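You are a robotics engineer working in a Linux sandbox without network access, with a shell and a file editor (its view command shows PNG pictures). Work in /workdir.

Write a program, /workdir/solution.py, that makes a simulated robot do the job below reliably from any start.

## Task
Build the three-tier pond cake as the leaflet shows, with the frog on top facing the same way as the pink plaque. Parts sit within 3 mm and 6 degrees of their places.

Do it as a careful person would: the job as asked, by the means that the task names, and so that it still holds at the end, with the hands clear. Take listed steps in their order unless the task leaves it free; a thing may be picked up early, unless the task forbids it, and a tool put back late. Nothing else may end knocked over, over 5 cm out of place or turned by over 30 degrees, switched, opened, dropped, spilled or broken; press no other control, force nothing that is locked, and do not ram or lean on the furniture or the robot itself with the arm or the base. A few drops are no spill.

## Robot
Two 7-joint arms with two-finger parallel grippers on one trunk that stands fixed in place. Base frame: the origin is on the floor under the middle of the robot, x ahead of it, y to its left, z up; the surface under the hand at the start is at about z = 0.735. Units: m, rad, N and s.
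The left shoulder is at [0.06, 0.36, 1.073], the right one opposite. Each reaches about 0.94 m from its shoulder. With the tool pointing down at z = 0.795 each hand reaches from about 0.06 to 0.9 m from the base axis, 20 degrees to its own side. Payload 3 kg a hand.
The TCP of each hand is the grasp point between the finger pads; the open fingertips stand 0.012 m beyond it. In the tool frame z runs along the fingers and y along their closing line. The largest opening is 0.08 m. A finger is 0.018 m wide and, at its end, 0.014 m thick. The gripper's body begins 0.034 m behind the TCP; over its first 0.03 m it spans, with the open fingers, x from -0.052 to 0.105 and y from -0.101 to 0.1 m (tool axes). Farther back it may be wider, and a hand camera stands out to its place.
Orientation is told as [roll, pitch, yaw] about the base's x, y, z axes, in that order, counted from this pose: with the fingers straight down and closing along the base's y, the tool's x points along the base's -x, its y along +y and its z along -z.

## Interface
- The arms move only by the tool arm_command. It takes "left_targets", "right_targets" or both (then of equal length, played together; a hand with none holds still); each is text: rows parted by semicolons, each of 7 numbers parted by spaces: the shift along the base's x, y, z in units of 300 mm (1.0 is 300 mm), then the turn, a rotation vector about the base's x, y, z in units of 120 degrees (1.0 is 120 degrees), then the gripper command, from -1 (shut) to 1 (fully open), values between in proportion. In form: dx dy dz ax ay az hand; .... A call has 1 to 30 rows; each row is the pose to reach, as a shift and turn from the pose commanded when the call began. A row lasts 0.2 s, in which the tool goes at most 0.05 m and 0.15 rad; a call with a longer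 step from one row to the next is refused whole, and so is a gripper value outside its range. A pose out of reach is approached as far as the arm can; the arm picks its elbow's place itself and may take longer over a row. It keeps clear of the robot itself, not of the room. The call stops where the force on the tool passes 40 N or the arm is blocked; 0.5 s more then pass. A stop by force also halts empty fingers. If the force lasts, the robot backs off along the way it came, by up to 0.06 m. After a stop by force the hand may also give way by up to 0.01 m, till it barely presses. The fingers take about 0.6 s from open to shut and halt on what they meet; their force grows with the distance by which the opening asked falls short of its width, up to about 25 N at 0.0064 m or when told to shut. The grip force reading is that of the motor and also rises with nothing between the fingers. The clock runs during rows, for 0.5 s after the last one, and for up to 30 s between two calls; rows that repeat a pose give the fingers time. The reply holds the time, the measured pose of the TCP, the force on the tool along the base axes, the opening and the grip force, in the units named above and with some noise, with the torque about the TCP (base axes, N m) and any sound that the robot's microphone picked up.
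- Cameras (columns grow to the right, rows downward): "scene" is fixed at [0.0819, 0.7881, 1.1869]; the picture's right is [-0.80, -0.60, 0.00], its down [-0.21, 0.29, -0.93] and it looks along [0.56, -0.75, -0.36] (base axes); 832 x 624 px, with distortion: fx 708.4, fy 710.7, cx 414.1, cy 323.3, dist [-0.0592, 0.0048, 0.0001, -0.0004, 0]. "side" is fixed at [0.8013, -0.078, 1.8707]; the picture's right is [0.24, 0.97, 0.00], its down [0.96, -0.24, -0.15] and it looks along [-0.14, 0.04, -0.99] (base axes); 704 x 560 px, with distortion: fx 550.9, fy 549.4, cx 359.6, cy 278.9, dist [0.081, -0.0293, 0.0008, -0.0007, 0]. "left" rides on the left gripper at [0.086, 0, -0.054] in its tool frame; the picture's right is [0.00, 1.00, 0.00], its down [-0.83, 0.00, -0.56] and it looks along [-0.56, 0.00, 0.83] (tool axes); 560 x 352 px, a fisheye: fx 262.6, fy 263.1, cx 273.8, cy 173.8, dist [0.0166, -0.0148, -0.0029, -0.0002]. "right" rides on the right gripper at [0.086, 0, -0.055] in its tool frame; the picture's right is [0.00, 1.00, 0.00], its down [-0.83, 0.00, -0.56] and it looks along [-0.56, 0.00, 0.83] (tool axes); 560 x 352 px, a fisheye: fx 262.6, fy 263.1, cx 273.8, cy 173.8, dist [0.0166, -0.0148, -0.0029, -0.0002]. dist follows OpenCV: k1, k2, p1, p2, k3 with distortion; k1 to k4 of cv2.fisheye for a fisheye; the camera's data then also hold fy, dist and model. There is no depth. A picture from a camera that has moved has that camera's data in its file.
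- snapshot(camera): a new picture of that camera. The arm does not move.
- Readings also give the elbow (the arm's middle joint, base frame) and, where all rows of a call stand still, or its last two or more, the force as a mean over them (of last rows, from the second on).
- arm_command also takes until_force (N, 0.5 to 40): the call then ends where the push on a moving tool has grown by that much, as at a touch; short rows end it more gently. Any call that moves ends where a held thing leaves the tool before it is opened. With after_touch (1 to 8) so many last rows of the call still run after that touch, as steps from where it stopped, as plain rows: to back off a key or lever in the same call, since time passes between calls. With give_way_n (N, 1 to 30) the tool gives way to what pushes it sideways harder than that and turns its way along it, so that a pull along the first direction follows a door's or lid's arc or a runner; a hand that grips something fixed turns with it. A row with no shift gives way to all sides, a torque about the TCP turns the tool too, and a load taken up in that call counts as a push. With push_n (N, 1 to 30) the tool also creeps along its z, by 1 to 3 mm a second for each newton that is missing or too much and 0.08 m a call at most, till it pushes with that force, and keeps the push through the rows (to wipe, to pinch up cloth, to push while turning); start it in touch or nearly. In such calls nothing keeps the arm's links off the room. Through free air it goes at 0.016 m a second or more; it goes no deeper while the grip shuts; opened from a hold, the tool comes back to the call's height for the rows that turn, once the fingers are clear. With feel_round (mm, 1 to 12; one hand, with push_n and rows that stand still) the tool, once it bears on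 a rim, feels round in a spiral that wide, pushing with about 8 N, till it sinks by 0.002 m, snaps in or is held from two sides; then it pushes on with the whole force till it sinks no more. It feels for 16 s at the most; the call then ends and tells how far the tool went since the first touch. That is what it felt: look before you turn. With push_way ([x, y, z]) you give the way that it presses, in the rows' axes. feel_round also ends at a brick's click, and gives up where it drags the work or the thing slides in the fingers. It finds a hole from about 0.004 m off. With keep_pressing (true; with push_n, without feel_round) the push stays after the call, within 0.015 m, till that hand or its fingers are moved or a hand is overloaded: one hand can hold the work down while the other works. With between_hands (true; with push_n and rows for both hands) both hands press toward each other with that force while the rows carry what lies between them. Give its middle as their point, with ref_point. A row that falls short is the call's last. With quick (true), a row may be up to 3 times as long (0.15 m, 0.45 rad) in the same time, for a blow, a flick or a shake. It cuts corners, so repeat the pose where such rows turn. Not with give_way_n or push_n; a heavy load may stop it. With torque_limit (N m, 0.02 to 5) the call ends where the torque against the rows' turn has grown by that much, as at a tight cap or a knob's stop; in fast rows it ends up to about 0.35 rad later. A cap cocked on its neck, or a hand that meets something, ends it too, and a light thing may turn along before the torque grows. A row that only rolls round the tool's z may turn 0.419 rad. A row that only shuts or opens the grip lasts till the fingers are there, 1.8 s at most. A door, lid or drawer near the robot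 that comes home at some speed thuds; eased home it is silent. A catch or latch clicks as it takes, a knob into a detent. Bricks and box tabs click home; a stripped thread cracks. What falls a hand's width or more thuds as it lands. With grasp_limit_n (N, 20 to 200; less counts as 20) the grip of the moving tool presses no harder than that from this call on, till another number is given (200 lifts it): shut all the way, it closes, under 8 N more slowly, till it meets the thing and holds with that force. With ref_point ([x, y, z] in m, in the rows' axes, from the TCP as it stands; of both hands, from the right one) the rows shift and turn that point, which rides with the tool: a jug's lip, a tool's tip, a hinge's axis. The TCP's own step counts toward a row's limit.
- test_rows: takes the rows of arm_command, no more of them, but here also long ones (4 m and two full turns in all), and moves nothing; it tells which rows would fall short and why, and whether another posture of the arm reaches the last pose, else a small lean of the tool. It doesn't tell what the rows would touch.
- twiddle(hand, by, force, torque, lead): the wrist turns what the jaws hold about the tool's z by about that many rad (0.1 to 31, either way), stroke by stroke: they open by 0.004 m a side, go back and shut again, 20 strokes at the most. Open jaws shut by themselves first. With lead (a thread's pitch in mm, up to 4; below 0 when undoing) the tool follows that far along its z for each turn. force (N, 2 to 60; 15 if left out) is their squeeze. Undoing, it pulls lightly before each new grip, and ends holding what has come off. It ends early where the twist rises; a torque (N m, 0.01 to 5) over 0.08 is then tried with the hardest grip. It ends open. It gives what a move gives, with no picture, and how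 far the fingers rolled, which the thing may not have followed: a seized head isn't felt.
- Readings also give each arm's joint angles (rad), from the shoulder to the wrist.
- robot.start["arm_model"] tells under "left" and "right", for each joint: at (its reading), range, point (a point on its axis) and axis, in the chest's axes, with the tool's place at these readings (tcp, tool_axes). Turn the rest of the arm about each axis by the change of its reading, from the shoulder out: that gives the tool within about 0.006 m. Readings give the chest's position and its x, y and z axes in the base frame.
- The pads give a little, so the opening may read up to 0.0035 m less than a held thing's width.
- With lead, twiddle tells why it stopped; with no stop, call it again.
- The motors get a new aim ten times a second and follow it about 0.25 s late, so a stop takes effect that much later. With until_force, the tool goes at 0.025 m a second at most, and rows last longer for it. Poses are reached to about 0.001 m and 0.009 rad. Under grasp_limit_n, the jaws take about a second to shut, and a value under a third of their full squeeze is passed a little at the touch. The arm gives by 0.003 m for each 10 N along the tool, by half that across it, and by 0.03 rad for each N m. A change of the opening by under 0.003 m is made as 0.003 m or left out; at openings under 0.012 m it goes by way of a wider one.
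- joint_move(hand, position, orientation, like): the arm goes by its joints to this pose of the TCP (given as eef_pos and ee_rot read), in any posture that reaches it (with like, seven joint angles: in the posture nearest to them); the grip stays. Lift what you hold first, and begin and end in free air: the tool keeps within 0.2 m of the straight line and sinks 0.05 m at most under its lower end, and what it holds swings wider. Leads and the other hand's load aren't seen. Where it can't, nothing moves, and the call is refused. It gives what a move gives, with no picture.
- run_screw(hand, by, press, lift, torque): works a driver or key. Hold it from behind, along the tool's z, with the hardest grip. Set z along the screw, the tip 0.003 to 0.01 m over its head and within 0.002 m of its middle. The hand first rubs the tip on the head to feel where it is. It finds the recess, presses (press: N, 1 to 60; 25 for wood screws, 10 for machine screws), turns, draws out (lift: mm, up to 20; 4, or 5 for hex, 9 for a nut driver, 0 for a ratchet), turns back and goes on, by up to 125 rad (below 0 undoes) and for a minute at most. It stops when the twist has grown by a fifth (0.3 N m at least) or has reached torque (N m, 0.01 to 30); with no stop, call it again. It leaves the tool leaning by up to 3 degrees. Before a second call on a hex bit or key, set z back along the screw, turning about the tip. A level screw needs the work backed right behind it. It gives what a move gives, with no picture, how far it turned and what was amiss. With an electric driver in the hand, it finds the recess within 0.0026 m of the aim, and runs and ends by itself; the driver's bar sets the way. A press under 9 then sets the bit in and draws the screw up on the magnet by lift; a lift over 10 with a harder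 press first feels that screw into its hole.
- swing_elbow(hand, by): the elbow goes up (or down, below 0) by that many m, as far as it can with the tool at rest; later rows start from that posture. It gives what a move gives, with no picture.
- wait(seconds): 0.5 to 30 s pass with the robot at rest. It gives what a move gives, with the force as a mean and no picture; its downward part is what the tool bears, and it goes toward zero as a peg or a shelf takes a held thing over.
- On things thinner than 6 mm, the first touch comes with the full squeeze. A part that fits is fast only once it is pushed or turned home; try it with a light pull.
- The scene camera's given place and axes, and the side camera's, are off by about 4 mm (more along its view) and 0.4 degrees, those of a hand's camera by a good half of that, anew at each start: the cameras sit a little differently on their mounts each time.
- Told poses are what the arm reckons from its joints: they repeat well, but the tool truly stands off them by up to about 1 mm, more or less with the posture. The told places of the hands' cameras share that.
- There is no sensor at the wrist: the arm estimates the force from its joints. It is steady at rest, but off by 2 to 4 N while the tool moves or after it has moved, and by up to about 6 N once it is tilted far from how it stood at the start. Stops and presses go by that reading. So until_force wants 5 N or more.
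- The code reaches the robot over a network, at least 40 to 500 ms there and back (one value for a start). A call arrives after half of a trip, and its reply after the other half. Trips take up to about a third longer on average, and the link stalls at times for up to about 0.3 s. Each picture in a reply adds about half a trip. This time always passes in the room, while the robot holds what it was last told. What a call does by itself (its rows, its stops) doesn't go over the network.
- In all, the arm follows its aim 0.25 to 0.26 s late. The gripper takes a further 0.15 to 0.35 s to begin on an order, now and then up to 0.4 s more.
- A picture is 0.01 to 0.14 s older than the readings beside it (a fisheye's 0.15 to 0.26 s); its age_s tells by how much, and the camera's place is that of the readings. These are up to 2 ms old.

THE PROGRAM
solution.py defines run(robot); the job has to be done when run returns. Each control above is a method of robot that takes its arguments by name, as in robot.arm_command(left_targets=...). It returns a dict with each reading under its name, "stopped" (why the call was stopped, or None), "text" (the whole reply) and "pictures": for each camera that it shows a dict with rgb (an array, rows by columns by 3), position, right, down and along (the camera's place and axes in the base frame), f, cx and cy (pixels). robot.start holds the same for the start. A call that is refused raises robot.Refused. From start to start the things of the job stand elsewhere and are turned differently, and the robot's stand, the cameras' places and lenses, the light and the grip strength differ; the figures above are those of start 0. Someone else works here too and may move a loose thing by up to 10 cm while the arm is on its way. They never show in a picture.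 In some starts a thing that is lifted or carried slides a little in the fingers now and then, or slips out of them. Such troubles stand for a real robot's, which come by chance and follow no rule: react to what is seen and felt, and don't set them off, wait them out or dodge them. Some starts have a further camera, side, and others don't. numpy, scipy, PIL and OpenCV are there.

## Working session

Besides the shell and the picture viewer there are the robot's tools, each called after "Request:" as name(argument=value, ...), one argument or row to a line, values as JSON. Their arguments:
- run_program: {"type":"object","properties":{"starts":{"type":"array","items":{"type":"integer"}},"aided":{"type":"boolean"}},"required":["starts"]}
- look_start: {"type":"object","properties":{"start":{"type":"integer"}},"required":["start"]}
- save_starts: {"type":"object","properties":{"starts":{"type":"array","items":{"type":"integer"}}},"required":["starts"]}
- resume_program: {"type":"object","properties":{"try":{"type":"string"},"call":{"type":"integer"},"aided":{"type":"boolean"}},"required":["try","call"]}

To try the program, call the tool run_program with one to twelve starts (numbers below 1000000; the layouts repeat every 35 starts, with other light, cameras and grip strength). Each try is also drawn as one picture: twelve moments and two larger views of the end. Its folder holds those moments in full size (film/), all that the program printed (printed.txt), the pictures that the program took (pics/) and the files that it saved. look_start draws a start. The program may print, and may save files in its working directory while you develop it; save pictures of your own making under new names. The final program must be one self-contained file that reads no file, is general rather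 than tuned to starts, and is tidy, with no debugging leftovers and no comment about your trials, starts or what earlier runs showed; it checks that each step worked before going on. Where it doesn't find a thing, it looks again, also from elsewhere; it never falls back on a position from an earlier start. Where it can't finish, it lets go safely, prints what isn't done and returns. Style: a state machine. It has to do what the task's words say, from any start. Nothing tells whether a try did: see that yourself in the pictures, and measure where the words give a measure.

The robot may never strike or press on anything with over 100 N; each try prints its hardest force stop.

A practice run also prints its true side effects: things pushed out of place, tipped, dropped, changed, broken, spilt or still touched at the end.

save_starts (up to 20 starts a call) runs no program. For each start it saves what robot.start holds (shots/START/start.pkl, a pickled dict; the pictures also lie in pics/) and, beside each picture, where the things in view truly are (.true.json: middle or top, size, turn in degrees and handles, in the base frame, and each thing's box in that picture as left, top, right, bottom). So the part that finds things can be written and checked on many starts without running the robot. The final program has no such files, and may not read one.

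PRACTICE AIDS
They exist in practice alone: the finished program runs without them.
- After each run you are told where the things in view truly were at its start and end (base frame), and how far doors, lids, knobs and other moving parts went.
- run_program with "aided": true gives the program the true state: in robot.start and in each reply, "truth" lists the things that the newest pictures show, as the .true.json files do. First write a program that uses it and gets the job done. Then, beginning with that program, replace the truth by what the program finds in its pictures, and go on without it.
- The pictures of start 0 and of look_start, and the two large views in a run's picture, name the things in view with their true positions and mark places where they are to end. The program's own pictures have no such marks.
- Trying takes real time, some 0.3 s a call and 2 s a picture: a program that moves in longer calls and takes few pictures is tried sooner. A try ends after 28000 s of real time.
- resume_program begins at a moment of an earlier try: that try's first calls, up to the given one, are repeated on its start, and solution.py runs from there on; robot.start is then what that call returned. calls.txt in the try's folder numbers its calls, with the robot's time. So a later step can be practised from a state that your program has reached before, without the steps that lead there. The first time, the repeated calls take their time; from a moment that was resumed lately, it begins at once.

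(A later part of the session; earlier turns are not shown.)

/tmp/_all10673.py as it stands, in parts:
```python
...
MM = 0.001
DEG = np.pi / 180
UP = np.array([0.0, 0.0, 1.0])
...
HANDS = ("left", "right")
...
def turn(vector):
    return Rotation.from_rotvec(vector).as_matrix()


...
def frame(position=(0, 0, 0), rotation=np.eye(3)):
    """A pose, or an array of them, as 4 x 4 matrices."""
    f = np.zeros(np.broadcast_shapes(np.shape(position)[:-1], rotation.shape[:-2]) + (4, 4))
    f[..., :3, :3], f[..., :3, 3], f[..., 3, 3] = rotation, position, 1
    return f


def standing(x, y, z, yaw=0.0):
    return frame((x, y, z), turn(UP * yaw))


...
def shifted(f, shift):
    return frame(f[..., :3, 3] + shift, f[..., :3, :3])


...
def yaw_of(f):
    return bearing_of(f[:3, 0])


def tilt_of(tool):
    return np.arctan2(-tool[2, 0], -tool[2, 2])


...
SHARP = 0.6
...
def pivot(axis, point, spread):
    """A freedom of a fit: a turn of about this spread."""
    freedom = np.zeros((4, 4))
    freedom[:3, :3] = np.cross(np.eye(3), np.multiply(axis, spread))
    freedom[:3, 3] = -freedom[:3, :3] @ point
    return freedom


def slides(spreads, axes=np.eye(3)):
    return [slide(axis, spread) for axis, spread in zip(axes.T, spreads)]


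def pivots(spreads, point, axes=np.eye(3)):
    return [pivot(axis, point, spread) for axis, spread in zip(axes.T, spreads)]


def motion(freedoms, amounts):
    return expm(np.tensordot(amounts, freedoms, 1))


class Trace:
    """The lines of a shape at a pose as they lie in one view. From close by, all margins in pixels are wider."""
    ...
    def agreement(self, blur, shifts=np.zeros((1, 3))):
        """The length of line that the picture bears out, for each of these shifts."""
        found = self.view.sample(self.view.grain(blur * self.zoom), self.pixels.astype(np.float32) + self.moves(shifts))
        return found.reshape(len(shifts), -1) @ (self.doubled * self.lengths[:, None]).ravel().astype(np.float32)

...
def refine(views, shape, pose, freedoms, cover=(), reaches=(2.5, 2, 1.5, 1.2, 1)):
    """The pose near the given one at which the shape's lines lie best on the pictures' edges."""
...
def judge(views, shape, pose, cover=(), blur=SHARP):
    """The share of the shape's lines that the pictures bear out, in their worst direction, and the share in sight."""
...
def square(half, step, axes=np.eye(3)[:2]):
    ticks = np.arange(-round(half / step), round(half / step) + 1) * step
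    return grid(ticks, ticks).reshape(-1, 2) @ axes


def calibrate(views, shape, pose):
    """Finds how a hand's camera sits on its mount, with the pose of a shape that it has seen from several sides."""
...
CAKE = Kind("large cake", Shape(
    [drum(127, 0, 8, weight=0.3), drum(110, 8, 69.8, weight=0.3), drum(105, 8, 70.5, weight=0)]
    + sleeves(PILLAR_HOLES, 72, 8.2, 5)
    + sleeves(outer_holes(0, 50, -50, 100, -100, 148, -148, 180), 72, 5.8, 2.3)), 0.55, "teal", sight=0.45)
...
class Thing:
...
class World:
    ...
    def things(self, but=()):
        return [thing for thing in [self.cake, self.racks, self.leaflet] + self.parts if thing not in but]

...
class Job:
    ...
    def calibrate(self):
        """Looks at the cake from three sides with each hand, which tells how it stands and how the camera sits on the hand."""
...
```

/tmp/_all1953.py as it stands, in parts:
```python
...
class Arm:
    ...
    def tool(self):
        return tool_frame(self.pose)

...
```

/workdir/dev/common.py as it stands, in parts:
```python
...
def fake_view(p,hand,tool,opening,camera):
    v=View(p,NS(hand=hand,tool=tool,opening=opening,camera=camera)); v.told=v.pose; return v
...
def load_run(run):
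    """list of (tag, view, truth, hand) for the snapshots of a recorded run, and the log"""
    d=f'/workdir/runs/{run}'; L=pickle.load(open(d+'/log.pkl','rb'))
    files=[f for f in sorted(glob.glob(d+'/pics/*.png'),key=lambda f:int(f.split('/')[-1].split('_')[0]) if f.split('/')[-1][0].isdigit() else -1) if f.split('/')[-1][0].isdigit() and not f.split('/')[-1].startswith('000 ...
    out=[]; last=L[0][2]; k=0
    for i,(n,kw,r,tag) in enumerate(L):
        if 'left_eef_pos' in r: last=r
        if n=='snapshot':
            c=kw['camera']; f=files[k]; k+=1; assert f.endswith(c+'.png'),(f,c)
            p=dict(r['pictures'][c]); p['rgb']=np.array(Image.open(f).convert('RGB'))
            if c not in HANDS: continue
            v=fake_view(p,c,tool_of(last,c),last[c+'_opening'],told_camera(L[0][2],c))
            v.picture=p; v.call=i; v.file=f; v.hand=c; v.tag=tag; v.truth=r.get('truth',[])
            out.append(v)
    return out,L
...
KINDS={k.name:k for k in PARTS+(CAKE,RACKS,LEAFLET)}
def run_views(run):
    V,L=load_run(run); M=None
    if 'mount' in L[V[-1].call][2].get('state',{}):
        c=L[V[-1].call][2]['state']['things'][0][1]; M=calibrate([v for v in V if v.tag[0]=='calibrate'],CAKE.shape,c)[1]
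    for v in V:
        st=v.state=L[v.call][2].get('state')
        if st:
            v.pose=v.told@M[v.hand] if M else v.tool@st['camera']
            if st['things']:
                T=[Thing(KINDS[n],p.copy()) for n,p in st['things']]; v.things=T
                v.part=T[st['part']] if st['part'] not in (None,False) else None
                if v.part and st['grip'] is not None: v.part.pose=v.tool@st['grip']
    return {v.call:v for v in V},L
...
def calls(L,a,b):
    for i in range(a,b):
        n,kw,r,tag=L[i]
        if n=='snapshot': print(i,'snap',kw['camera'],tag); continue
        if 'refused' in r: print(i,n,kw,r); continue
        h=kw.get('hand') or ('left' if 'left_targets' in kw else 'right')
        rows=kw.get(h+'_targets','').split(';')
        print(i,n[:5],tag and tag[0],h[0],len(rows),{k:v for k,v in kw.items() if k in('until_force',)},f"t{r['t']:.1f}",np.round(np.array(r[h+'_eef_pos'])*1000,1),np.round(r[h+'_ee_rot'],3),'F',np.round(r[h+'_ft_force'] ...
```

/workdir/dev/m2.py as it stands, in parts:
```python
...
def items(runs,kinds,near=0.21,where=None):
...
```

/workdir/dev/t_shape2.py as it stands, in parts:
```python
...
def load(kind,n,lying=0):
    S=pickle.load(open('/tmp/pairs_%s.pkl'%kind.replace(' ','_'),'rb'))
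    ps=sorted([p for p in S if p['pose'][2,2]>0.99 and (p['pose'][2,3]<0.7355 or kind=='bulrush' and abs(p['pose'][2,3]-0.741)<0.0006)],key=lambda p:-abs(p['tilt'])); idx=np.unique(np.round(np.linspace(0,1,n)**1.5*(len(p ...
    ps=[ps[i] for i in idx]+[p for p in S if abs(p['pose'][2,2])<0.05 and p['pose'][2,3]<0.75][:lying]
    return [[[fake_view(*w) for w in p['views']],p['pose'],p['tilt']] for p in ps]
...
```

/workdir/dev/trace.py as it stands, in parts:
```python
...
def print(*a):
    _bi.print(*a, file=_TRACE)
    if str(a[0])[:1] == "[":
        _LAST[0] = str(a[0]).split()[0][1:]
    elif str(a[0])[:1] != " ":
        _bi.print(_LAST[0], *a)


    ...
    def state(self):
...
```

View /workdir/pics/tmp.png

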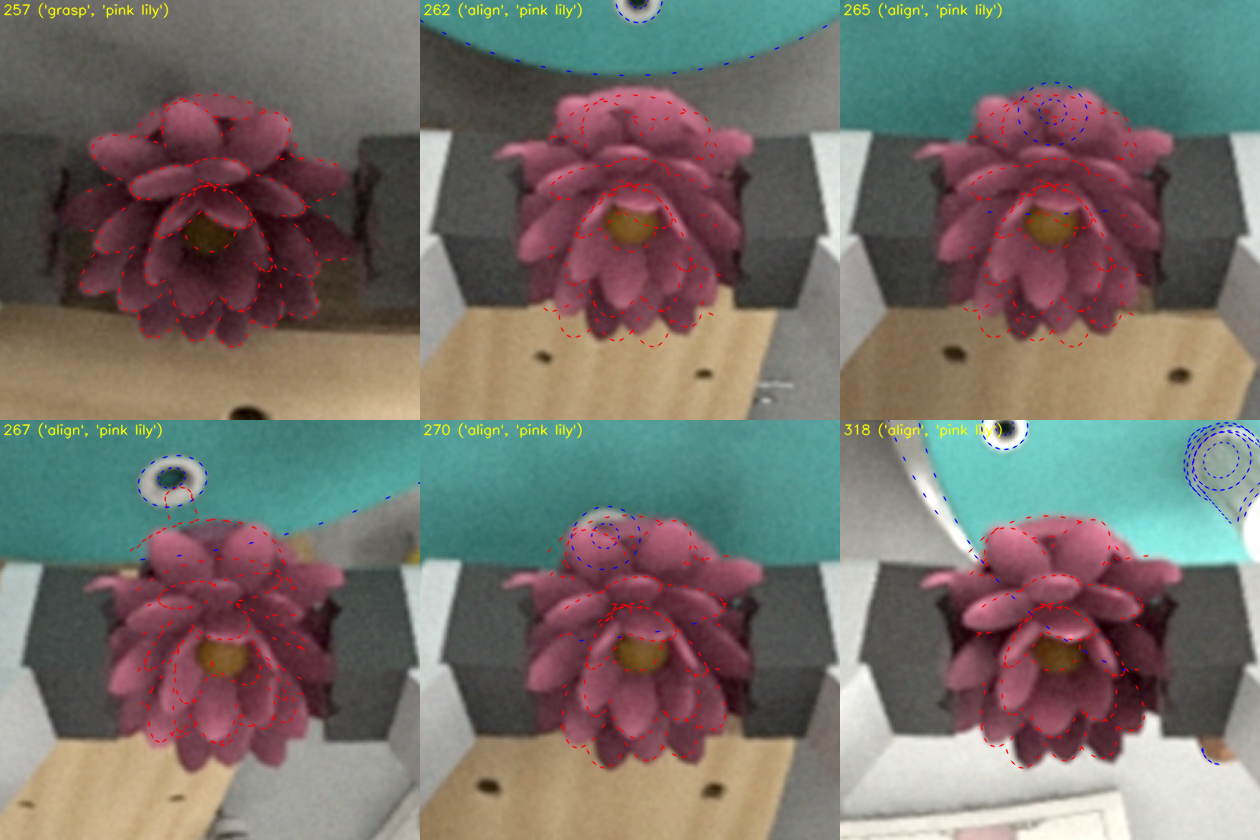

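```bash
cd /workdir && export OPENBLAS_NUM_THREADS=1; cat dev/recorder.py; cat > dev/t_fih2.py <<'E'
from common import *
out=[]
for run in [r for r in sorted(os.listdir('/workdir/runs')) if r[:3] in sys.argv[1:]]:
    try: V,L=run_views(run); pose=next(v.things[0].pose for v in V.values() if v.tag[0]=='survey')
    except Exception as e: print(run,e); continue
    M={}
    for h in HANDS:
        vs=[v for v in V.values() if v.tag[0]=='calibrate' and v.hand==h]
        for v in vs: v.pose=v.told
        pose,M[h]=calibrate(vs,CAKE.shape,pose)
    pack=lambda w:(w.picture,w.hand,w.tool,w.opening,np.linalg.inv(w.tool)@w.told@M[w.hand])
    cs=sorted(V)
    for i,(a,b) in enumerate(zip(cs,cs[1:])):
        u,v=V[a],V[b]
        if u.tag[0]=='grasp' and v.tag[0]=='align' and v.part and v.state['grip'] is not None:
            seq=list(itertools.takewhile(lambda w:w.tag[0]=='align',(V[c] for c in cs[i+1:])))
            nins=sum(1 for k in range(b,cs[min(i+1+len(seq),len(cs)-1)]) if L[k][3][0]=='insert' and 'until_force' in L[k][1])
            d=dict(view=pack(v),things=[(t.kind.name,t.pose) for t in v.things],part=v.things.index(v.part),run=run,call=b,firm=u.tool[2,:3],kind=v.part.kind.name,
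                   last=seq[-1].state['grip'],grip=v.state['grip'],nins=nins,nalign=len(seq))
            p=dict(d['view'][0]); p['rgb']=cv2.imencode('.png',p['rgb'])[1]; d['view']=(p,)+d['view'][1:]
            out.append(d)
pickle.dump(out,open('/tmp/fih.pkl','wb')); print(len(out))
E
cd dev; ls ../runs | cut -c1-3 | uniq -c | tail -12; timeout 580 python t_fih2.py 019 020 021 022 023 024; ls -la /tmp/fih.pkl
```

```text
# ---- development only: records every call
import pickle as _pickle, time as _time


class _Recorder:
    def __init__(self, robot):
        self._robot, self.Refused, self.start = robot, robot.Refused, robot.start
        self.log = [("start", {}, self._light(robot.start), None)]
        self.tag = None
        self.t0 = _time.time()

    @staticmethod
    def _light(reply):
        r = dict(reply)
        r["pictures"] = {c: {k: v for k, v in p.items() if k != "rgb"} for c, p in (reply.get("pictures") or {}).items()}
        return r

    def __getattr__(self, name):
        def call(**kw):
            t = _time.time()
            try:
                reply = getattr(self._robot, name)(**kw)
            except self.Refused as e:
                self.log.append((name, kw, {"refused": str(e)}, self.tag))
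                raise
            light = self._light(reply)
            light["wall"] = (t - self.t0, _time.time() - t)
            self.log.append((name, kw, light, self.tag))
            return reply
        return call


_run = run


def run(robot):
    rec = _Recorder(robot)
    try:
        _run(rec)
    finally:
        _pickle.dump(rec.log, open("log.pkl", "wb"))
        print("calls", len(rec.log), "wall", round(_time.time() - rec.t0), "in calls", round(sum(l[2].get("wall", (0, 0))[1] for l in rec.log)))
      1 013
      2 014
      1 015
     12 016
      8 017
     12 018
      8 019
      8 020
      8 021
      8 022
      8 023
      8 024
869
-rw-r--r-- 1 agent agent 262858289 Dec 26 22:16 /tmp/fih.pkl
```

```bash
cd /workdir && export OPENBLAS_NUM_THREADS=1; cat > dev/t_fih3.py <<'E'
from common import *
S=pickle.load(open('/tmp/fih.pkl','rb'))
def diff(K,a,b):
    "a,b grips (tool frame)"
    d=(Thing(K,a).middle-Thing(K,b).middle)*1000; r=Rotation.from_matrix(a[:3,:3]@b[:3,:3].T).as_rotvec(); ax=np.cross(b[:3,2],a[:3,2])/DEG
    return d,ax,yaw_of(np.linalg.inv(b)@a)/DEG
def unpack(s):
    p=dict(s['view'][0]); p['rgb']=cv2.imdecode(p['rgb'],1); v=fake_view(p,*s['view'][1:]); T=[Thing(KINDS[n],q.copy()) for n,q in s['things']]
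    part=T.pop(s['part']); return v,part,T
if __name__=='__main__':
  for i,s in enumerate(S):
    K=KINDS[s['kind']]; d,ax,sp=diff(K,s['last'],s['grip'])
    if np.linalg.norm(d)>2.5 or np.linalg.norm(ax)>3:
        print(i,s['run'],s['call'],s['kind'],'d',d.round(1),'lean',ax.round(0),'spin',round(sp),'ins',s['nins'],'aligns',s['nalign'],'tilt',round(tilt_of(s['view'][2])/DEG))
E
cd dev; python t_fih3.py
```

```text
37 019_start10 491 small tier d [ 5.6  0.1 -3.4] lean [-0. -0.  0.] spin 0 ins 5 aligns 4 tilt 12
69 019_start22 294 pink lily d [-2.2  0.1  3.4] lean [ 0. -1.  0.] spin -8 ins 2 aligns 3 tilt -12
73 019_start30 327 pillar d [ 6.1  1.6 -3.5] lean [ 1. -8. -0.] spin -5 ins 2 aligns 2 tilt 29
91 019_start4 502 white lily d [-2.   0.1  2.4] lean [-0. -0.  0.] spin 0 ins 1 aligns 2 tilt 0
94 019_start4 568 frog d [-0.6 -0.   2.9] lean [-0. -0. -0.] spin 1 ins 1 aligns 2 tilt 0
111 019_start6 496 white lily d [-1.4  0.1  3.8] lean [ 0. -0.  0.] spin 0 ins 1 aligns 3 tilt -12
161 020_start20 567 bulrush d [-0.3  0.   1.1] lean [0. 5. 0.] spin 0 ins 1 aligns 2 tilt -69
218 020_start30 190 pillar d [ 4.5  0.1 -1.4] lean [-0. -8.  0.] spin 1 ins 2 aligns 2 tilt 29
299 021_start54 239 yellow lily d [-3.7  0.2  3.1] lean [-0. -0. -0.] spin 3 ins 1 aligns 2 tilt -44
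312 021_start59 100 pillar d [-12.    0.2  24.9] lean [0. 4. 0.] spin 0 ins 1 aligns 4 tilt -24
326 021_start59 442 white lily d [-2.6  0.1  3.7] lean [0. 0. 0.] spin 0 ins 1 aligns 3 tilt 0
342 021_start60 312 yellow lily d [-1.6  0.1  2. ] lean [0. 0. 0.] spin 0 ins 3 aligns 4 tilt 0
361 021_start63 289 yellow lily d [-2.5  0.2  2.5] lean [-0.  2. -0.] spin -1 ins 1 aligns 3 tilt 0
363 021_start63 336 pink lily d [-2.6  0.2  1.7] lean [-0.  0. -0.] spin -1 ins 3 aligns 4 tilt 0
420 022_start38 338 yellow lily d [-0.7  0.1  2.4] lean [-0. -1. -0.] spin -7 ins 1 aligns 2 tilt -12
443 022_start61 372 yellow lily d [ 1.9  0.1 -2.1] lean [-0. -0. -0.] spin 1 ins 5 aligns 4 tilt -12
471 022_start66 534 frog d [-0.4  0.4  5.6] lean [0. 0. 0.] spin 0 ins 1 aligns 2 tilt 0
535 022_start92 221 pillar d [-0.3  0.3 21.7] lean [-0.  3.  0.] spin -2 ins 1 aligns 4 tilt 0
538 022_start92 296 bulrush d [-0.5 -0.  18.5] lean [ 0. -0.  0.] spin 0 ins 1 aligns 2 tilt 0
540 022_start92 338 pink lily d [-2.2  0.1  2.1] lean [ 0. -0.  0.] spin 0 ins 1 aligns 3 tilt 0
640 023_start127 275 pink lily d [-2.   0.1  2.3] lean [ 0. -0. -0.] spin 0 ins 1 aligns 2 tilt 0
715 024_start140 162 pillar d [-3.9 -0.  28.4] lean [ 0. -1.  0.] spin 0 ins 1 aligns 2 tilt 0
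728 024_start140 433 white lily d [-1.8 -0.   4.2] lean [ 0. -0. -0.] spin 0 ins 1 aligns 2 tilt 0
748 024_start141 457 white lily d [-5.5  0.1  5.4] lean [0. 8. 0.] spin 16 ins 7 aligns 5 tilt 0
788 024_start144 433 white lily d [-3.9 -0.1  1.6] lean [ 0. -0. -0.] spin 0 ins 1 aligns 2 tilt 0
812 024_start147 93 pillar d [-7.7  0.3 -4.4] lean [ -0. -25.  -0.] spin -1 ins 15 aligns 6 tilt -36
831 024_start147 637 lily pad d [0.1 0.1 2.6] lean [-0. -0. -0.] spin 0 ins 1 aligns 2 tilt 0
841 024_start148 262 pink lily d [ 0.6 -1.   1. ] lean [ 8. -0.  3.] spin 11 ins 12 aligns 7 tilt -24
862 024_start149 853 pink lily d [-0.  -0.   0.8] lean [ 1. -7.  1.] spin 11 ins 2 aligns 2 tilt -68
```

```bash
cd /workdir && export OPENBLAS_NUM_THREADS=1; cat > dev/t_fih4.py <<'E'
from t_fih3 import *
import collections
def fullest(views, shape, poses, shifts, blur):
    totals = np.array([sum(Trace(view, shape, pose).agreement(blur, shifts) for view in views) for pose in poses])
    pose, shift = np.unravel_index(totals.argmax(), totals.shape)
    return shifted(poses[pose], shifts[shift])
def spun(pose,degs): return [pose@standing(0,0,0,d*DEG) for d in degs]
def trusted(v,part,T,s):
    K=part.kind; pose=v.tool@s['last']; axes=v.tool[:3,:3]; firm=axes@s['firm']
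    if K.repeat: pose=fullest([v],K.shape,spun(pose,range(-24,25,2) if not K.keyed else range(-4,5)),square(1*MM,0.5*MM,axes.T[::2]),1.0)
    fr=slides([0.7*MM,0.7*MM,0.3*MM],np.c_[np.cross(axes[:,1],firm),axes[:,1],firm])+pivots([0.3*DEG,0.6*DEG,0.3*DEG],v.tool[:3,3],axes)+[pivot(pose[:3,2],part.middle,4*DEG)]
    return refine([v],K.shape,pose,fr,T)
def cases(n):
    rng=np.random.default_rng(1); by=collections.defaultdict(list)
    for i,s in enumerate(S):
        d,ax,sp=diff(KINDS[s['kind']],s['last'],s['grip'])
        if np.linalg.norm(d)<1.5 and np.linalg.norm(ax)<2 and s['nins']==1: by[s['kind']].append(i)
    for k,idx in by.items():
        idx.sort(key=lambda i:-abs(tilt_of(S[i]['view'][2]))); m=n if k in('pillar','pink lily','white lily','bulrush') else n//2
        for j in np.unique(np.round(np.linspace(0,1,m)**1.6*(len(idx)-1)).astype(int)):
            s=S[idx[j]]; v,part,T=unpack(s); K=part.kind; good=trusted(v,part,T,s); axes=v.tool[:3,:3]; tcp=v.tool[:3,3]
            for typ in ('calm','spin','slid','both','swung'):
                if typ=='spin' and not K.repeat: continue
                P=v.tool@s['grip'] if typ=='calm' else good
                spin=rng.uniform(-1,1)*(7 if K.keyed else 20)*(typ in('spin','both'))
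                a=rng.uniform(0,2*np.pi); sh=rng.uniform(2.5,8)*MM*(np.cos(a)*axes[:,0]+np.sin(a)*axes[:,2])*(typ in('slid','both','swung'))
                lean=rng.uniform(-1,1)*{'both':5,'swung':20}.get(typ,0)
                P=shifted(frame(tcp,turn(axes[:,1]*lean*DEG))@frame(-tcp)@P@standing(0,0,0,spin*DEG),sh)
                yield typ,idx[j],v,Thing(K,P),T,axes@s['firm'],good
def error(K,pose,good):
    l=np.linalg.inv(good)@pose
    return np.hypot(*l[:2,3])*1000,abs(l[2,3])*1000,np.degrees(np.arccos(np.clip(l[2,2],-1,1)))
if __name__=='__main__':
    algs={}
    for a in sys.argv[2:]:
        if a=='src': algs[a]=find_in_hand
        else: g=dict(globals()); exec(open(a).read(),g); algs[a]=g['find_in_hand']
    R=collections.defaultdict(list); tm=collections.Counter()
    for typ,i,v,part,T,firm,good in cases(int(sys.argv[1])):
        for a,f in algs.items():
            t=time.time(); m=f(v,part,firm,T); tm[a]+=time.time()-t
            pose=m.pose if m.quality>0.7*part.kind.least else part.pose
            R[a,typ].append((part.kind.name,i,*error(part.kind,pose,good),m.quality))
    for (a,typ),r in sorted(R.items()):
        e=np.array([x[2:] for x in r]); bad=[x for x in r if x[2]>2.5 or x[4]>6]
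        print(f'{a:10}{typ:6} n {len(r)} foot med %.2f p90 %.2f  >1.5: %d bad %d'%(np.median(e[:,0]),np.percentile(e[:,0],90),(e[:,0]>1.5).sum(),len(bad)),' '.join(f'{x[0][:3]}{x[1]}:{x[2]:.0f}/{x[4]:.0f}' for x in bad[:9]))
    print(dict(tm))
    for i in (812,841,862,748,73,218,161,312,535,538,715):
        s=S[i]; v,part,T=unpack(s)
        for a,f in algs.items():
            m=f(v,part,v.tool[:3,:3]@s['firm'],T); d,ax,sp=diff(part.kind,np.linalg.inv(v.tool)@m.pose,s['grip']); print(i,s['kind'],a,'q %.2f'%m.quality,d.round(1),ax.round(0),round(sp))
E
cat > dev/fa.py <<'E'
def find_in_hand(view, part, firm, cover):
    kind, tcp, axes = part.kind, view.tool[:3, 3], view.tool[:3, :3]
    stiff = pivots([0.3 * DEG, 0.6 * DEG, 0.3 * DEG], tcp, axes) + [pivot(part.pose[:3, 2], part.middle, 4 * DEG)]
    snug = slides([0.7 * MM, 0.7 * MM, 0.1 * MM], np.c_[np.cross(axes[:, 1], firm), axes[:, 1], firm]) + stiff
    slid = slides([3 * MM, 0.7 * MM, 3 * MM], axes) + stiff
    swings, best, most = pivots([4 * DEG] * 2, tcp, axes), None, -np.inf
    turns = range(-10, 11) if kind.keyed else range(-21, 22, 3) if kind.repeat else [0]
    for rolls, leans, sags, reach, freedoms, doubt in (([0], [0], [0], 0, snug, 1),
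                                                ([0], [0], range(-6, 37, 6), 0.012, slid, 1.15),
                                                ([0], range(-6, 7), [0], 0.012, slid + swings[1:], 1.3),
                                                (range(-3, 4), range(-6, 7), range(0, 33, 8), 0.006, slid + swings, 1.5)):
        if len(rolls) > 1 and best.quality > 1.15 * kind.least:
            break
        poses = [motion(swings, amounts) @ part.pose @ standing(0, 0, -sag * MM, spin * DEG)
                 for *amounts, sag in itertools.product(rolls, leans, sags) for spin in (turns[1::3] if kind.repeat and not kind.keyed and len(rolls) == 1 and sag < 12 else [0])]
        pose = fullest([view], kind.shape, poses, square(reach, 1 * MM, axes.T[::2]), 1.2)
        pose = fullest([view], kind.shape, spun(pose, turns), square(0, 1), 1.0)
        match = judge([view], kind.shape, refine([view], kind.shape, pose, freedoms, cover), cover)
        total = Trace(view, kind.shape, match.pose, cover).agreement(SHARP)[0] / doubt
        if total > most:
            best, most = match, total
    return best
E
cd dev; (timeout 1500 python t_fih4.py 16 src > /tmp/f1.txt 2>&1 &); timeout 560 python t_fih4.py 16 fa.py > /tmp/f2.txt 2>&1; cat /tmp/f1.txt /tmp/f2.txt
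```

```text
src       both   n 104 foot med 0.58 p90 3.36  >1.5: 33 bad 16 pil158:5/2 bul202:8/4 pin820:20/23 pin70:5/4 yel499:3/5 yel599:10/3 yel226:7/4 whi53:4/4 whi108:3/1
src       calm   n 104 foot med 0.10 p90 0.43  >1.5: 2 bad 1 bul202:5/2
src       slid   n 104 foot med 0.27 p90 1.73  >1.5: 13 bad 6 pil673:26/25 pin70:3/0 pin400:3/0 whi867:4/0 whi388:3/0 lil810:4/2
src       spin   n 56 foot med 0.06 p90 0.24  >1.5: 1 bad 0 
src       swung  n 104 foot med 0.42 p90 3.06  >1.5: 23 bad 15 pil673:16/14 bul202:8/4 bul677:2/7 pin500:3/4 pin680:3/4 pin820:3/5 pin400:1/7 pin781:1/9 yel599:3/3
{'src': 136.718359708786}
812 pillar src q 0.94 [1.3 0.3 1. ] [ 0. -1.  0.] 0
841 pink lily src q 0.25 [ 0.8 -0.   0.4] [0. 0. 0.] -1
862 pink lily src q 0.64 [-0.  -0.   0.8] [ 1. -7.  1.] 11
748 white lily src q 0.37 [-0.2 -0.2 -0. ] [ 0. -0.  0.] 2
73 pillar src q 0.67 [ 0.8 -0.  -0.6] [ 0.  0. -0.] 0
218 pillar src q 0.66 [-1.4  0.2  0.6] [-0. -0.  0.] 0
161 bulrush src q 1.02 [-1.6  0.   0.7] [0. 4. 0.] 1
312 pillar src q 0.65 [-16.2   0.2  25.9] [-0.  0. -0.] 0
535 pillar src q 0.75 [-2.6  0.2 24.9] [-0.  1.  0.] 0
538 bulrush src q 1.08 [-1.5 -0.  19.3] [ 0. -0.  0.] 0
715 pillar src q 0.69 [-3.9 -0.  28.4] [ 0. -1.  0.] 0
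fa.py     both   n 104 foot med 0.51 p90 2.29  >1.5: 23 bad 10 bul202:8/4 whi53:4/4 whi425:3/4 whi608:3/3 whi269:3/3 whi388:4/2 whi686:3/2 sma769:5/2 lil470:3/3
fa.py     calm   n 104 foot med 0.10 p90 0.42  >1.5: 2 bad 1 bul202:3/4
fa.py     slid   n 104 foot med 0.28 p90 1.57  >1.5: 12 bad 4 pil352:3/1 bul202:4/0 whi388:3/0 lil810:4/2
fa.py     spin   n 56 foot med 0.05 p90 0.12  >1.5: 0 bad 0 
fa.py     swung  n 104 foot med 0.36 p90 1.57  >1.5: 15 bad 6 bul202:3/4 bul677:1/8 pin680:3/4 pin820:3/5 yel599:3/3 fro852:1/10
{'fa.py': 206.71080040931702}
812 pillar fa.py q 0.94 [1.3 0.3 1. ] [ 0. -1.  0.] 0
841 pink lily fa.py q 0.72 [1.2 0.1 0.6] [ 0. -1.  0.] 13
862 pink lily fa.py q 0.63 [0.3 0.1 0.5] [ 0. -7.  0.] 11
748 white lily fa.py q 0.60 [0.1 0.1 0. ] [0. 0. 0.] 18
73 pillar fa.py q 0.67 [ 0.8 -0.  -0.6] [ 0.  0. -0.] 0
218 pillar fa.py q 0.73 [ 0.4  0.2 -1.1] [-0. -7.  0.] 0
161 bulrush fa.py q 1.40 [-0.6 -0.  -0.3] [0. 5. 0.] 1
312 pillar fa.py q 0.66 [-15.8   0.2  25.6] [-0.  0. -0.] 0
535 pillar fa.py q 0.75 [-2.7  0.2 25. ] [-0.  1.  0.] 0
538 bulrush fa.py q 1.08 [-1.5 -0.  19.3] [ 0. -0.  0.] 0
715 pillar fa.py q 0.69 [-3.9 -0.  28.3] [ 0. -1.  0.] 0
```

```bash
cd /workdir/dev && export OPENBLAS_NUM_THREADS=1; sed 's/slid, 1.15)/slid, 1.1)/; s/swings\[1:\], 1.3)/swings[1:], 1.15)/; s/swings, 1.5)/swings, 1.35)/' fa.py > fb.py; sed 's/slid, 1.15)/slid, 1.05)/; s/swings\[1:\], 1.3)/swings[1:], 1.07)/; s/swings, 1.5)/swings, 1.25)/' fa.py > fc.py; (timeout 560 python t_fih4.py 16 fb.py > /tmp/f1.txt 2>&1 &); timeout 560 python t_fih4.py 16 fc.py > /tmp/f2.txt 2>&1; sleep 5; cat /tmp/f1.txt /tmp/f2.txt
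```

```text
fb.py     both   n 104 foot med 0.38 p90 1.60  >1.5: 12 bad 4 bul202:8/4 whi53:4/4 whi425:3/4 whi388:4/2
fb.py     calm   n 104 foot med 0.10 p90 0.43  >1.5: 2 bad 1 bul202:3/4
fb.py     slid   n 104 foot med 0.27 p90 1.14  >1.5: 10 bad 3 pil352:3/1 whi388:3/0 lil810:4/2
fb.py     spin   n 56 foot med 0.05 p90 0.12  >1.5: 0 bad 0 
fb.py     swung  n 104 foot med 0.33 p90 1.49  >1.5: 11 bad 3 bul202:3/4 whi388:3/0 fro852:1/10
{'fb.py': 191.3660113811493}
812 pillar fb.py q 0.94 [1.3 0.3 1. ] [ 0. -1.  0.] 0
841 pink lily fb.py q 0.72 [1.2 0.1 0.6] [ 0. -1.  0.] 13
862 pink lily fb.py q 0.63 [0.3 0.1 0.5] [ 0. -7.  0.] 11
748 white lily fb.py q 0.60 [0.1 0.1 0. ] [0. 0. 0.] 18
73 pillar fb.py q 0.74 [ 2.6 -0.1 -2.2] [ 0. -5. -0.] -1
218 pillar fb.py q 0.73 [ 0.4  0.2 -1.1] [-0. -7.  0.] 0
161 bulrush fb.py q 1.40 [-0.6 -0.  -0.3] [0. 5. 0.] 1
312 pillar fb.py q 0.66 [-15.8   0.2  25.6] [-0.  0. -0.] 0
535 pillar fb.py q 0.75 [-2.7  0.2 25. ] [-0.  1.  0.] 0
538 bulrush fb.py q 1.08 [-1.5 -0.  19.3] [ 0. -0.  0.] 0
715 pillar fb.py q 0.69 [-3.9 -0.  28.3] [ 0. -1.  0.] 0
fc.py     both   n 104 foot med 0.32 p90 1.50  >1.5: 10 bad 4 pil673:26/25 bul202:8/4 whi425:3/4 whi388:3/0
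fc.py     calm   n 104 foot med 0.11 p90 0.54  >1.5: 4 bad 2 bul202:3/4 whi388:3/0
fc.py     slid   n 104 foot med 0.26 p90 0.93  >1.5: 6 bad 0 
fc.py     spin   n 56 foot med 0.05 p90 0.12  >1.5: 1 bad 1 whi388:3/0
fc.py     swung  n 104 foot med 0.32 p90 1.32  >1.5: 9 bad 3 bul202:3/4 whi388:3/0 fro852:0/6
{'fc.py': 188.16686701774597}
812 pillar fc.py q 0.94 [1.3 0.3 1. ] [ 0. -1.  0.] 0
841 pink lily fc.py q 0.72 [1.2 0.1 0.6] [ 0. -1.  0.] 13
862 pink lily fc.py q 0.63 [0.3 0.1 0.5] [ 0. -7.  0.] 11
748 white lily fc.py q 0.60 [0.1 0.1 0. ] [0. 0. 0.] 18
73 pillar fc.py q 0.74 [ 2.6 -0.1 -2.2] [ 0. -5. -0.] -1
218 pillar fc.py q 0.73 [ 0.4  0.2 -1.1] [-0. -7.  0.] 0
161 bulrush fc.py q 1.40 [-0.6 -0.  -0.3] [0. 5. 0.] 1
312 pillar fc.py q 0.66 [-15.8   0.2  25.6] [-0.  0. -0.] 0
535 pillar fc.py q 0.75 [-2.7  0.2 25. ] [-0.  1.  0.] 0
538 bulrush fc.py q 1.08 [-1.5 -0.  19.3] [ 0. -0.  0.] 0
715 pillar fc.py q 0.69 [-3.9 -0.  28.3] [ 0. -1.  0.] 0
```

```bash
cd /workdir/dev && export OPENBLAS_NUM_THREADS=1; cat > fd.py <<'E'
def find_in_hand(view, part, firm, cover):
    """Where a held part is: as it was taken (sure in the firm direction), else slid, swung, or hanging by its very end."""
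    kind, tcp, axes = part.kind, view.tool[:3, 3], view.tool[:3, :3]

    def spun(pose, reach):
        turns = np.arange(-10, 11) * (1 if kind.keyed else 2) * DEG if kind.repeat else [0]
        return fullest([view], kind.shape, [pose @ standing(0, 0, 0, spin) for spin in turns], square(reach, MM, axes.T[::2]), 1.0)

    stiff = pivots([0.3 * DEG, 0.6 * DEG, 0.3 * DEG], tcp, axes) + [pivot(part.pose[:3, 2], part.middle, 4 * DEG)]
    snug = slides([0.7 * MM, 0.7 * MM, 0.1 * MM], np.c_[np.cross(axes[:, 1], firm), axes[:, 1], firm]) + stiff
    slid = slides([3 * MM, 0.7 * MM, 3 * MM], axes) + stiff
    swings, taken = pivots([4 * DEG] * 2, tcp, axes), frame(part.pose[:3, 3], spun(part.pose, 8 * MM)[:3, :3])
    best, most = None, -np.inf
    for rolls, leans, sags, reach, freedoms, doubt in (
            ([0], [0], [0], 0, snug, 1),
            ([0], [0], range(-6, 37, 6), 0.012, slid, 1.1),
            ([0], range(-2, 3), [0], 0.012, slid + swings[1:], 1.13),
            ([0], range(-6, 7), [0], 0.012, slid + swings[1:], 1.3),
            (range(-3, 4), range(-6, 7), range(0, 33, 8), 0.006, slid + swings, 1.4)):
        if len(rolls) > 1 and best.quality > 1.15 * kind.least:
            break
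        poses = [motion(swings, amounts) @ taken @ frame(-UP * sag * MM)
                 for *amounts, sag in itertools.product(rolls, leans, sags)]
        pose = fullest([view], kind.shape, poses, square(reach, MM, axes.T[::2]), 1.2)
        pose = refine([view], kind.shape, spun(pose, 0), freedoms, cover)
        explained = Trace(view, kind.shape, pose, cover).agreement(SHARP)[0] / doubt
        if explained > most:
            best, most = judge([view], kind.shape, pose, cover), explained
    return best
E
(timeout 570 python t_fih4.py 26 fb.py > /tmp/f1.txt 2>&1 &); timeout 570 python t_fih4.py 26 fd.py > /tmp/f2.txt 2>&1; sleep 5; cat /tmp/f1.txt /tmp/f2.txt
```

```text
fb.py     both   n 168 foot med 0.39 p90 1.45  >1.5: 14 bad 5 bul202:3/4 bul223:3/3 pin70:4/3 whi608:3/2 whi55:5/2
fb.py     calm   n 168 foot med 0.11 p90 0.45  >1.5: 1 bad 1 bul202:3/4
fb.py     slid   n 168 foot med 0.27 p90 0.92  >1.5: 5 bad 1 bul202:3/4
fb.py     spin   n 90 foot med 0.05 p90 0.12  >1.5: 0 bad 0 
fb.py     swung  n 168 foot med 0.35 p90 1.42  >1.5: 16 bad 7 pil512:5/5 yel164:4/5 yel280:3/1 whi55:3/1 sma729:3/0 fro671:22/31 fro852:0/6
{'fb.py': 313.93804121017456}
812 pillar fb.py q 0.94 [1.3 0.3 1. ] [ 0. -1.  0.] 0
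841 pink lily fb.py q 0.72 [1.2 0.1 0.6] [ 0. -1.  0.] 13
862 pink lily fb.py q 0.63 [0.3 0.1 0.5] [ 0. -7.  0.] 11
748 white lily fb.py q 0.60 [0.1 0.1 0. ] [0. 0. 0.] 18
73 pillar fb.py q 0.74 [ 2.6 -0.1 -2.2] [ 0. -5. -0.] -1
218 pillar fb.py q 0.73 [ 0.4  0.2 -1.1] [-0. -7.  0.] 0
161 bulrush fb.py q 1.40 [-0.6 -0.  -0.3] [0. 5. 0.] 1
312 pillar fb.py q 0.66 [-15.8   0.2  25.6] [-0.  0. -0.] 0
535 pillar fb.py q 0.75 [-2.7  0.2 25. ] [-0.  1.  0.] 0
538 bulrush fb.py q 1.08 [-1.5 -0.  19.3] [ 0. -0.  0.] 0
715 pillar fb.py q 0.69 [-3.9 -0.  28.3] [ 0. -1.  0.] 0
fd.py     both   n 168 foot med 0.37 p90 1.44  >1.5: 16 bad 3 bul202:3/4 bul223:3/3 whi55:5/2
fd.py     calm   n 168 foot med 0.12 p90 0.46  >1.5: 1 bad 1 bul202:3/4
fd.py     slid   n 168 foot med 0.28 p90 0.99  >1.5: 8 bad 1 bul202:3/4
fd.py     spin   n 90 foot med 0.05 p90 0.12  >1.5: 0 bad 0 
fd.py     swung  n 168 foot med 0.34 p90 1.67  >1.5: 19 bad 9 bul557:1/6 yel164:4/5 yel280:3/2 whi55:3/1 whi427:4/7 sma729:3/0 sma709:4/2 fro19:12/18 fro852:0/6
{'fd.py': 342.2949709892273}
812 pillar fd.py q 0.94 [1.3 0.3 1. ] [ 0. -1.  0.] 0
841 pink lily fd.py q 0.72 [1.2 0.1 0.6] [ 0. -1.  0.] 13
862 pink lily fd.py q 0.62 [0.2 0.1 0.6] [ 0. -7.  0.] 11
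748 white lily fd.py q 0.60 [0.1 0.1 0. ] [0. 0. 0.] 18
73 pillar fd.py q 0.74 [ 2.6 -0.1 -2.2] [ 0. -5. -0.] -1
218 pillar fd.py q 0.73 [ 0.4  0.2 -1.1] [-0. -7.  0.] 0
161 bulrush fd.py q 1.40 [-0.6 -0.  -0.3] [0. 5. 0.] 1
312 pillar fd.py q 0.66 [-15.8   0.2  25.6] [-0.  0. -0.] 0
535 pillar fd.py q 0.75 [-2.7  0.2 25. ] [-0.  1.  0.] 0
538 bulrush fd.py q 1.08 [-1.5 -0.  19.3] [ 0. -0.  0.] 0
715 pillar fd.py q 0.69 [-3.9 -0.  28.3] [ 0. -1.  0.] 0
```

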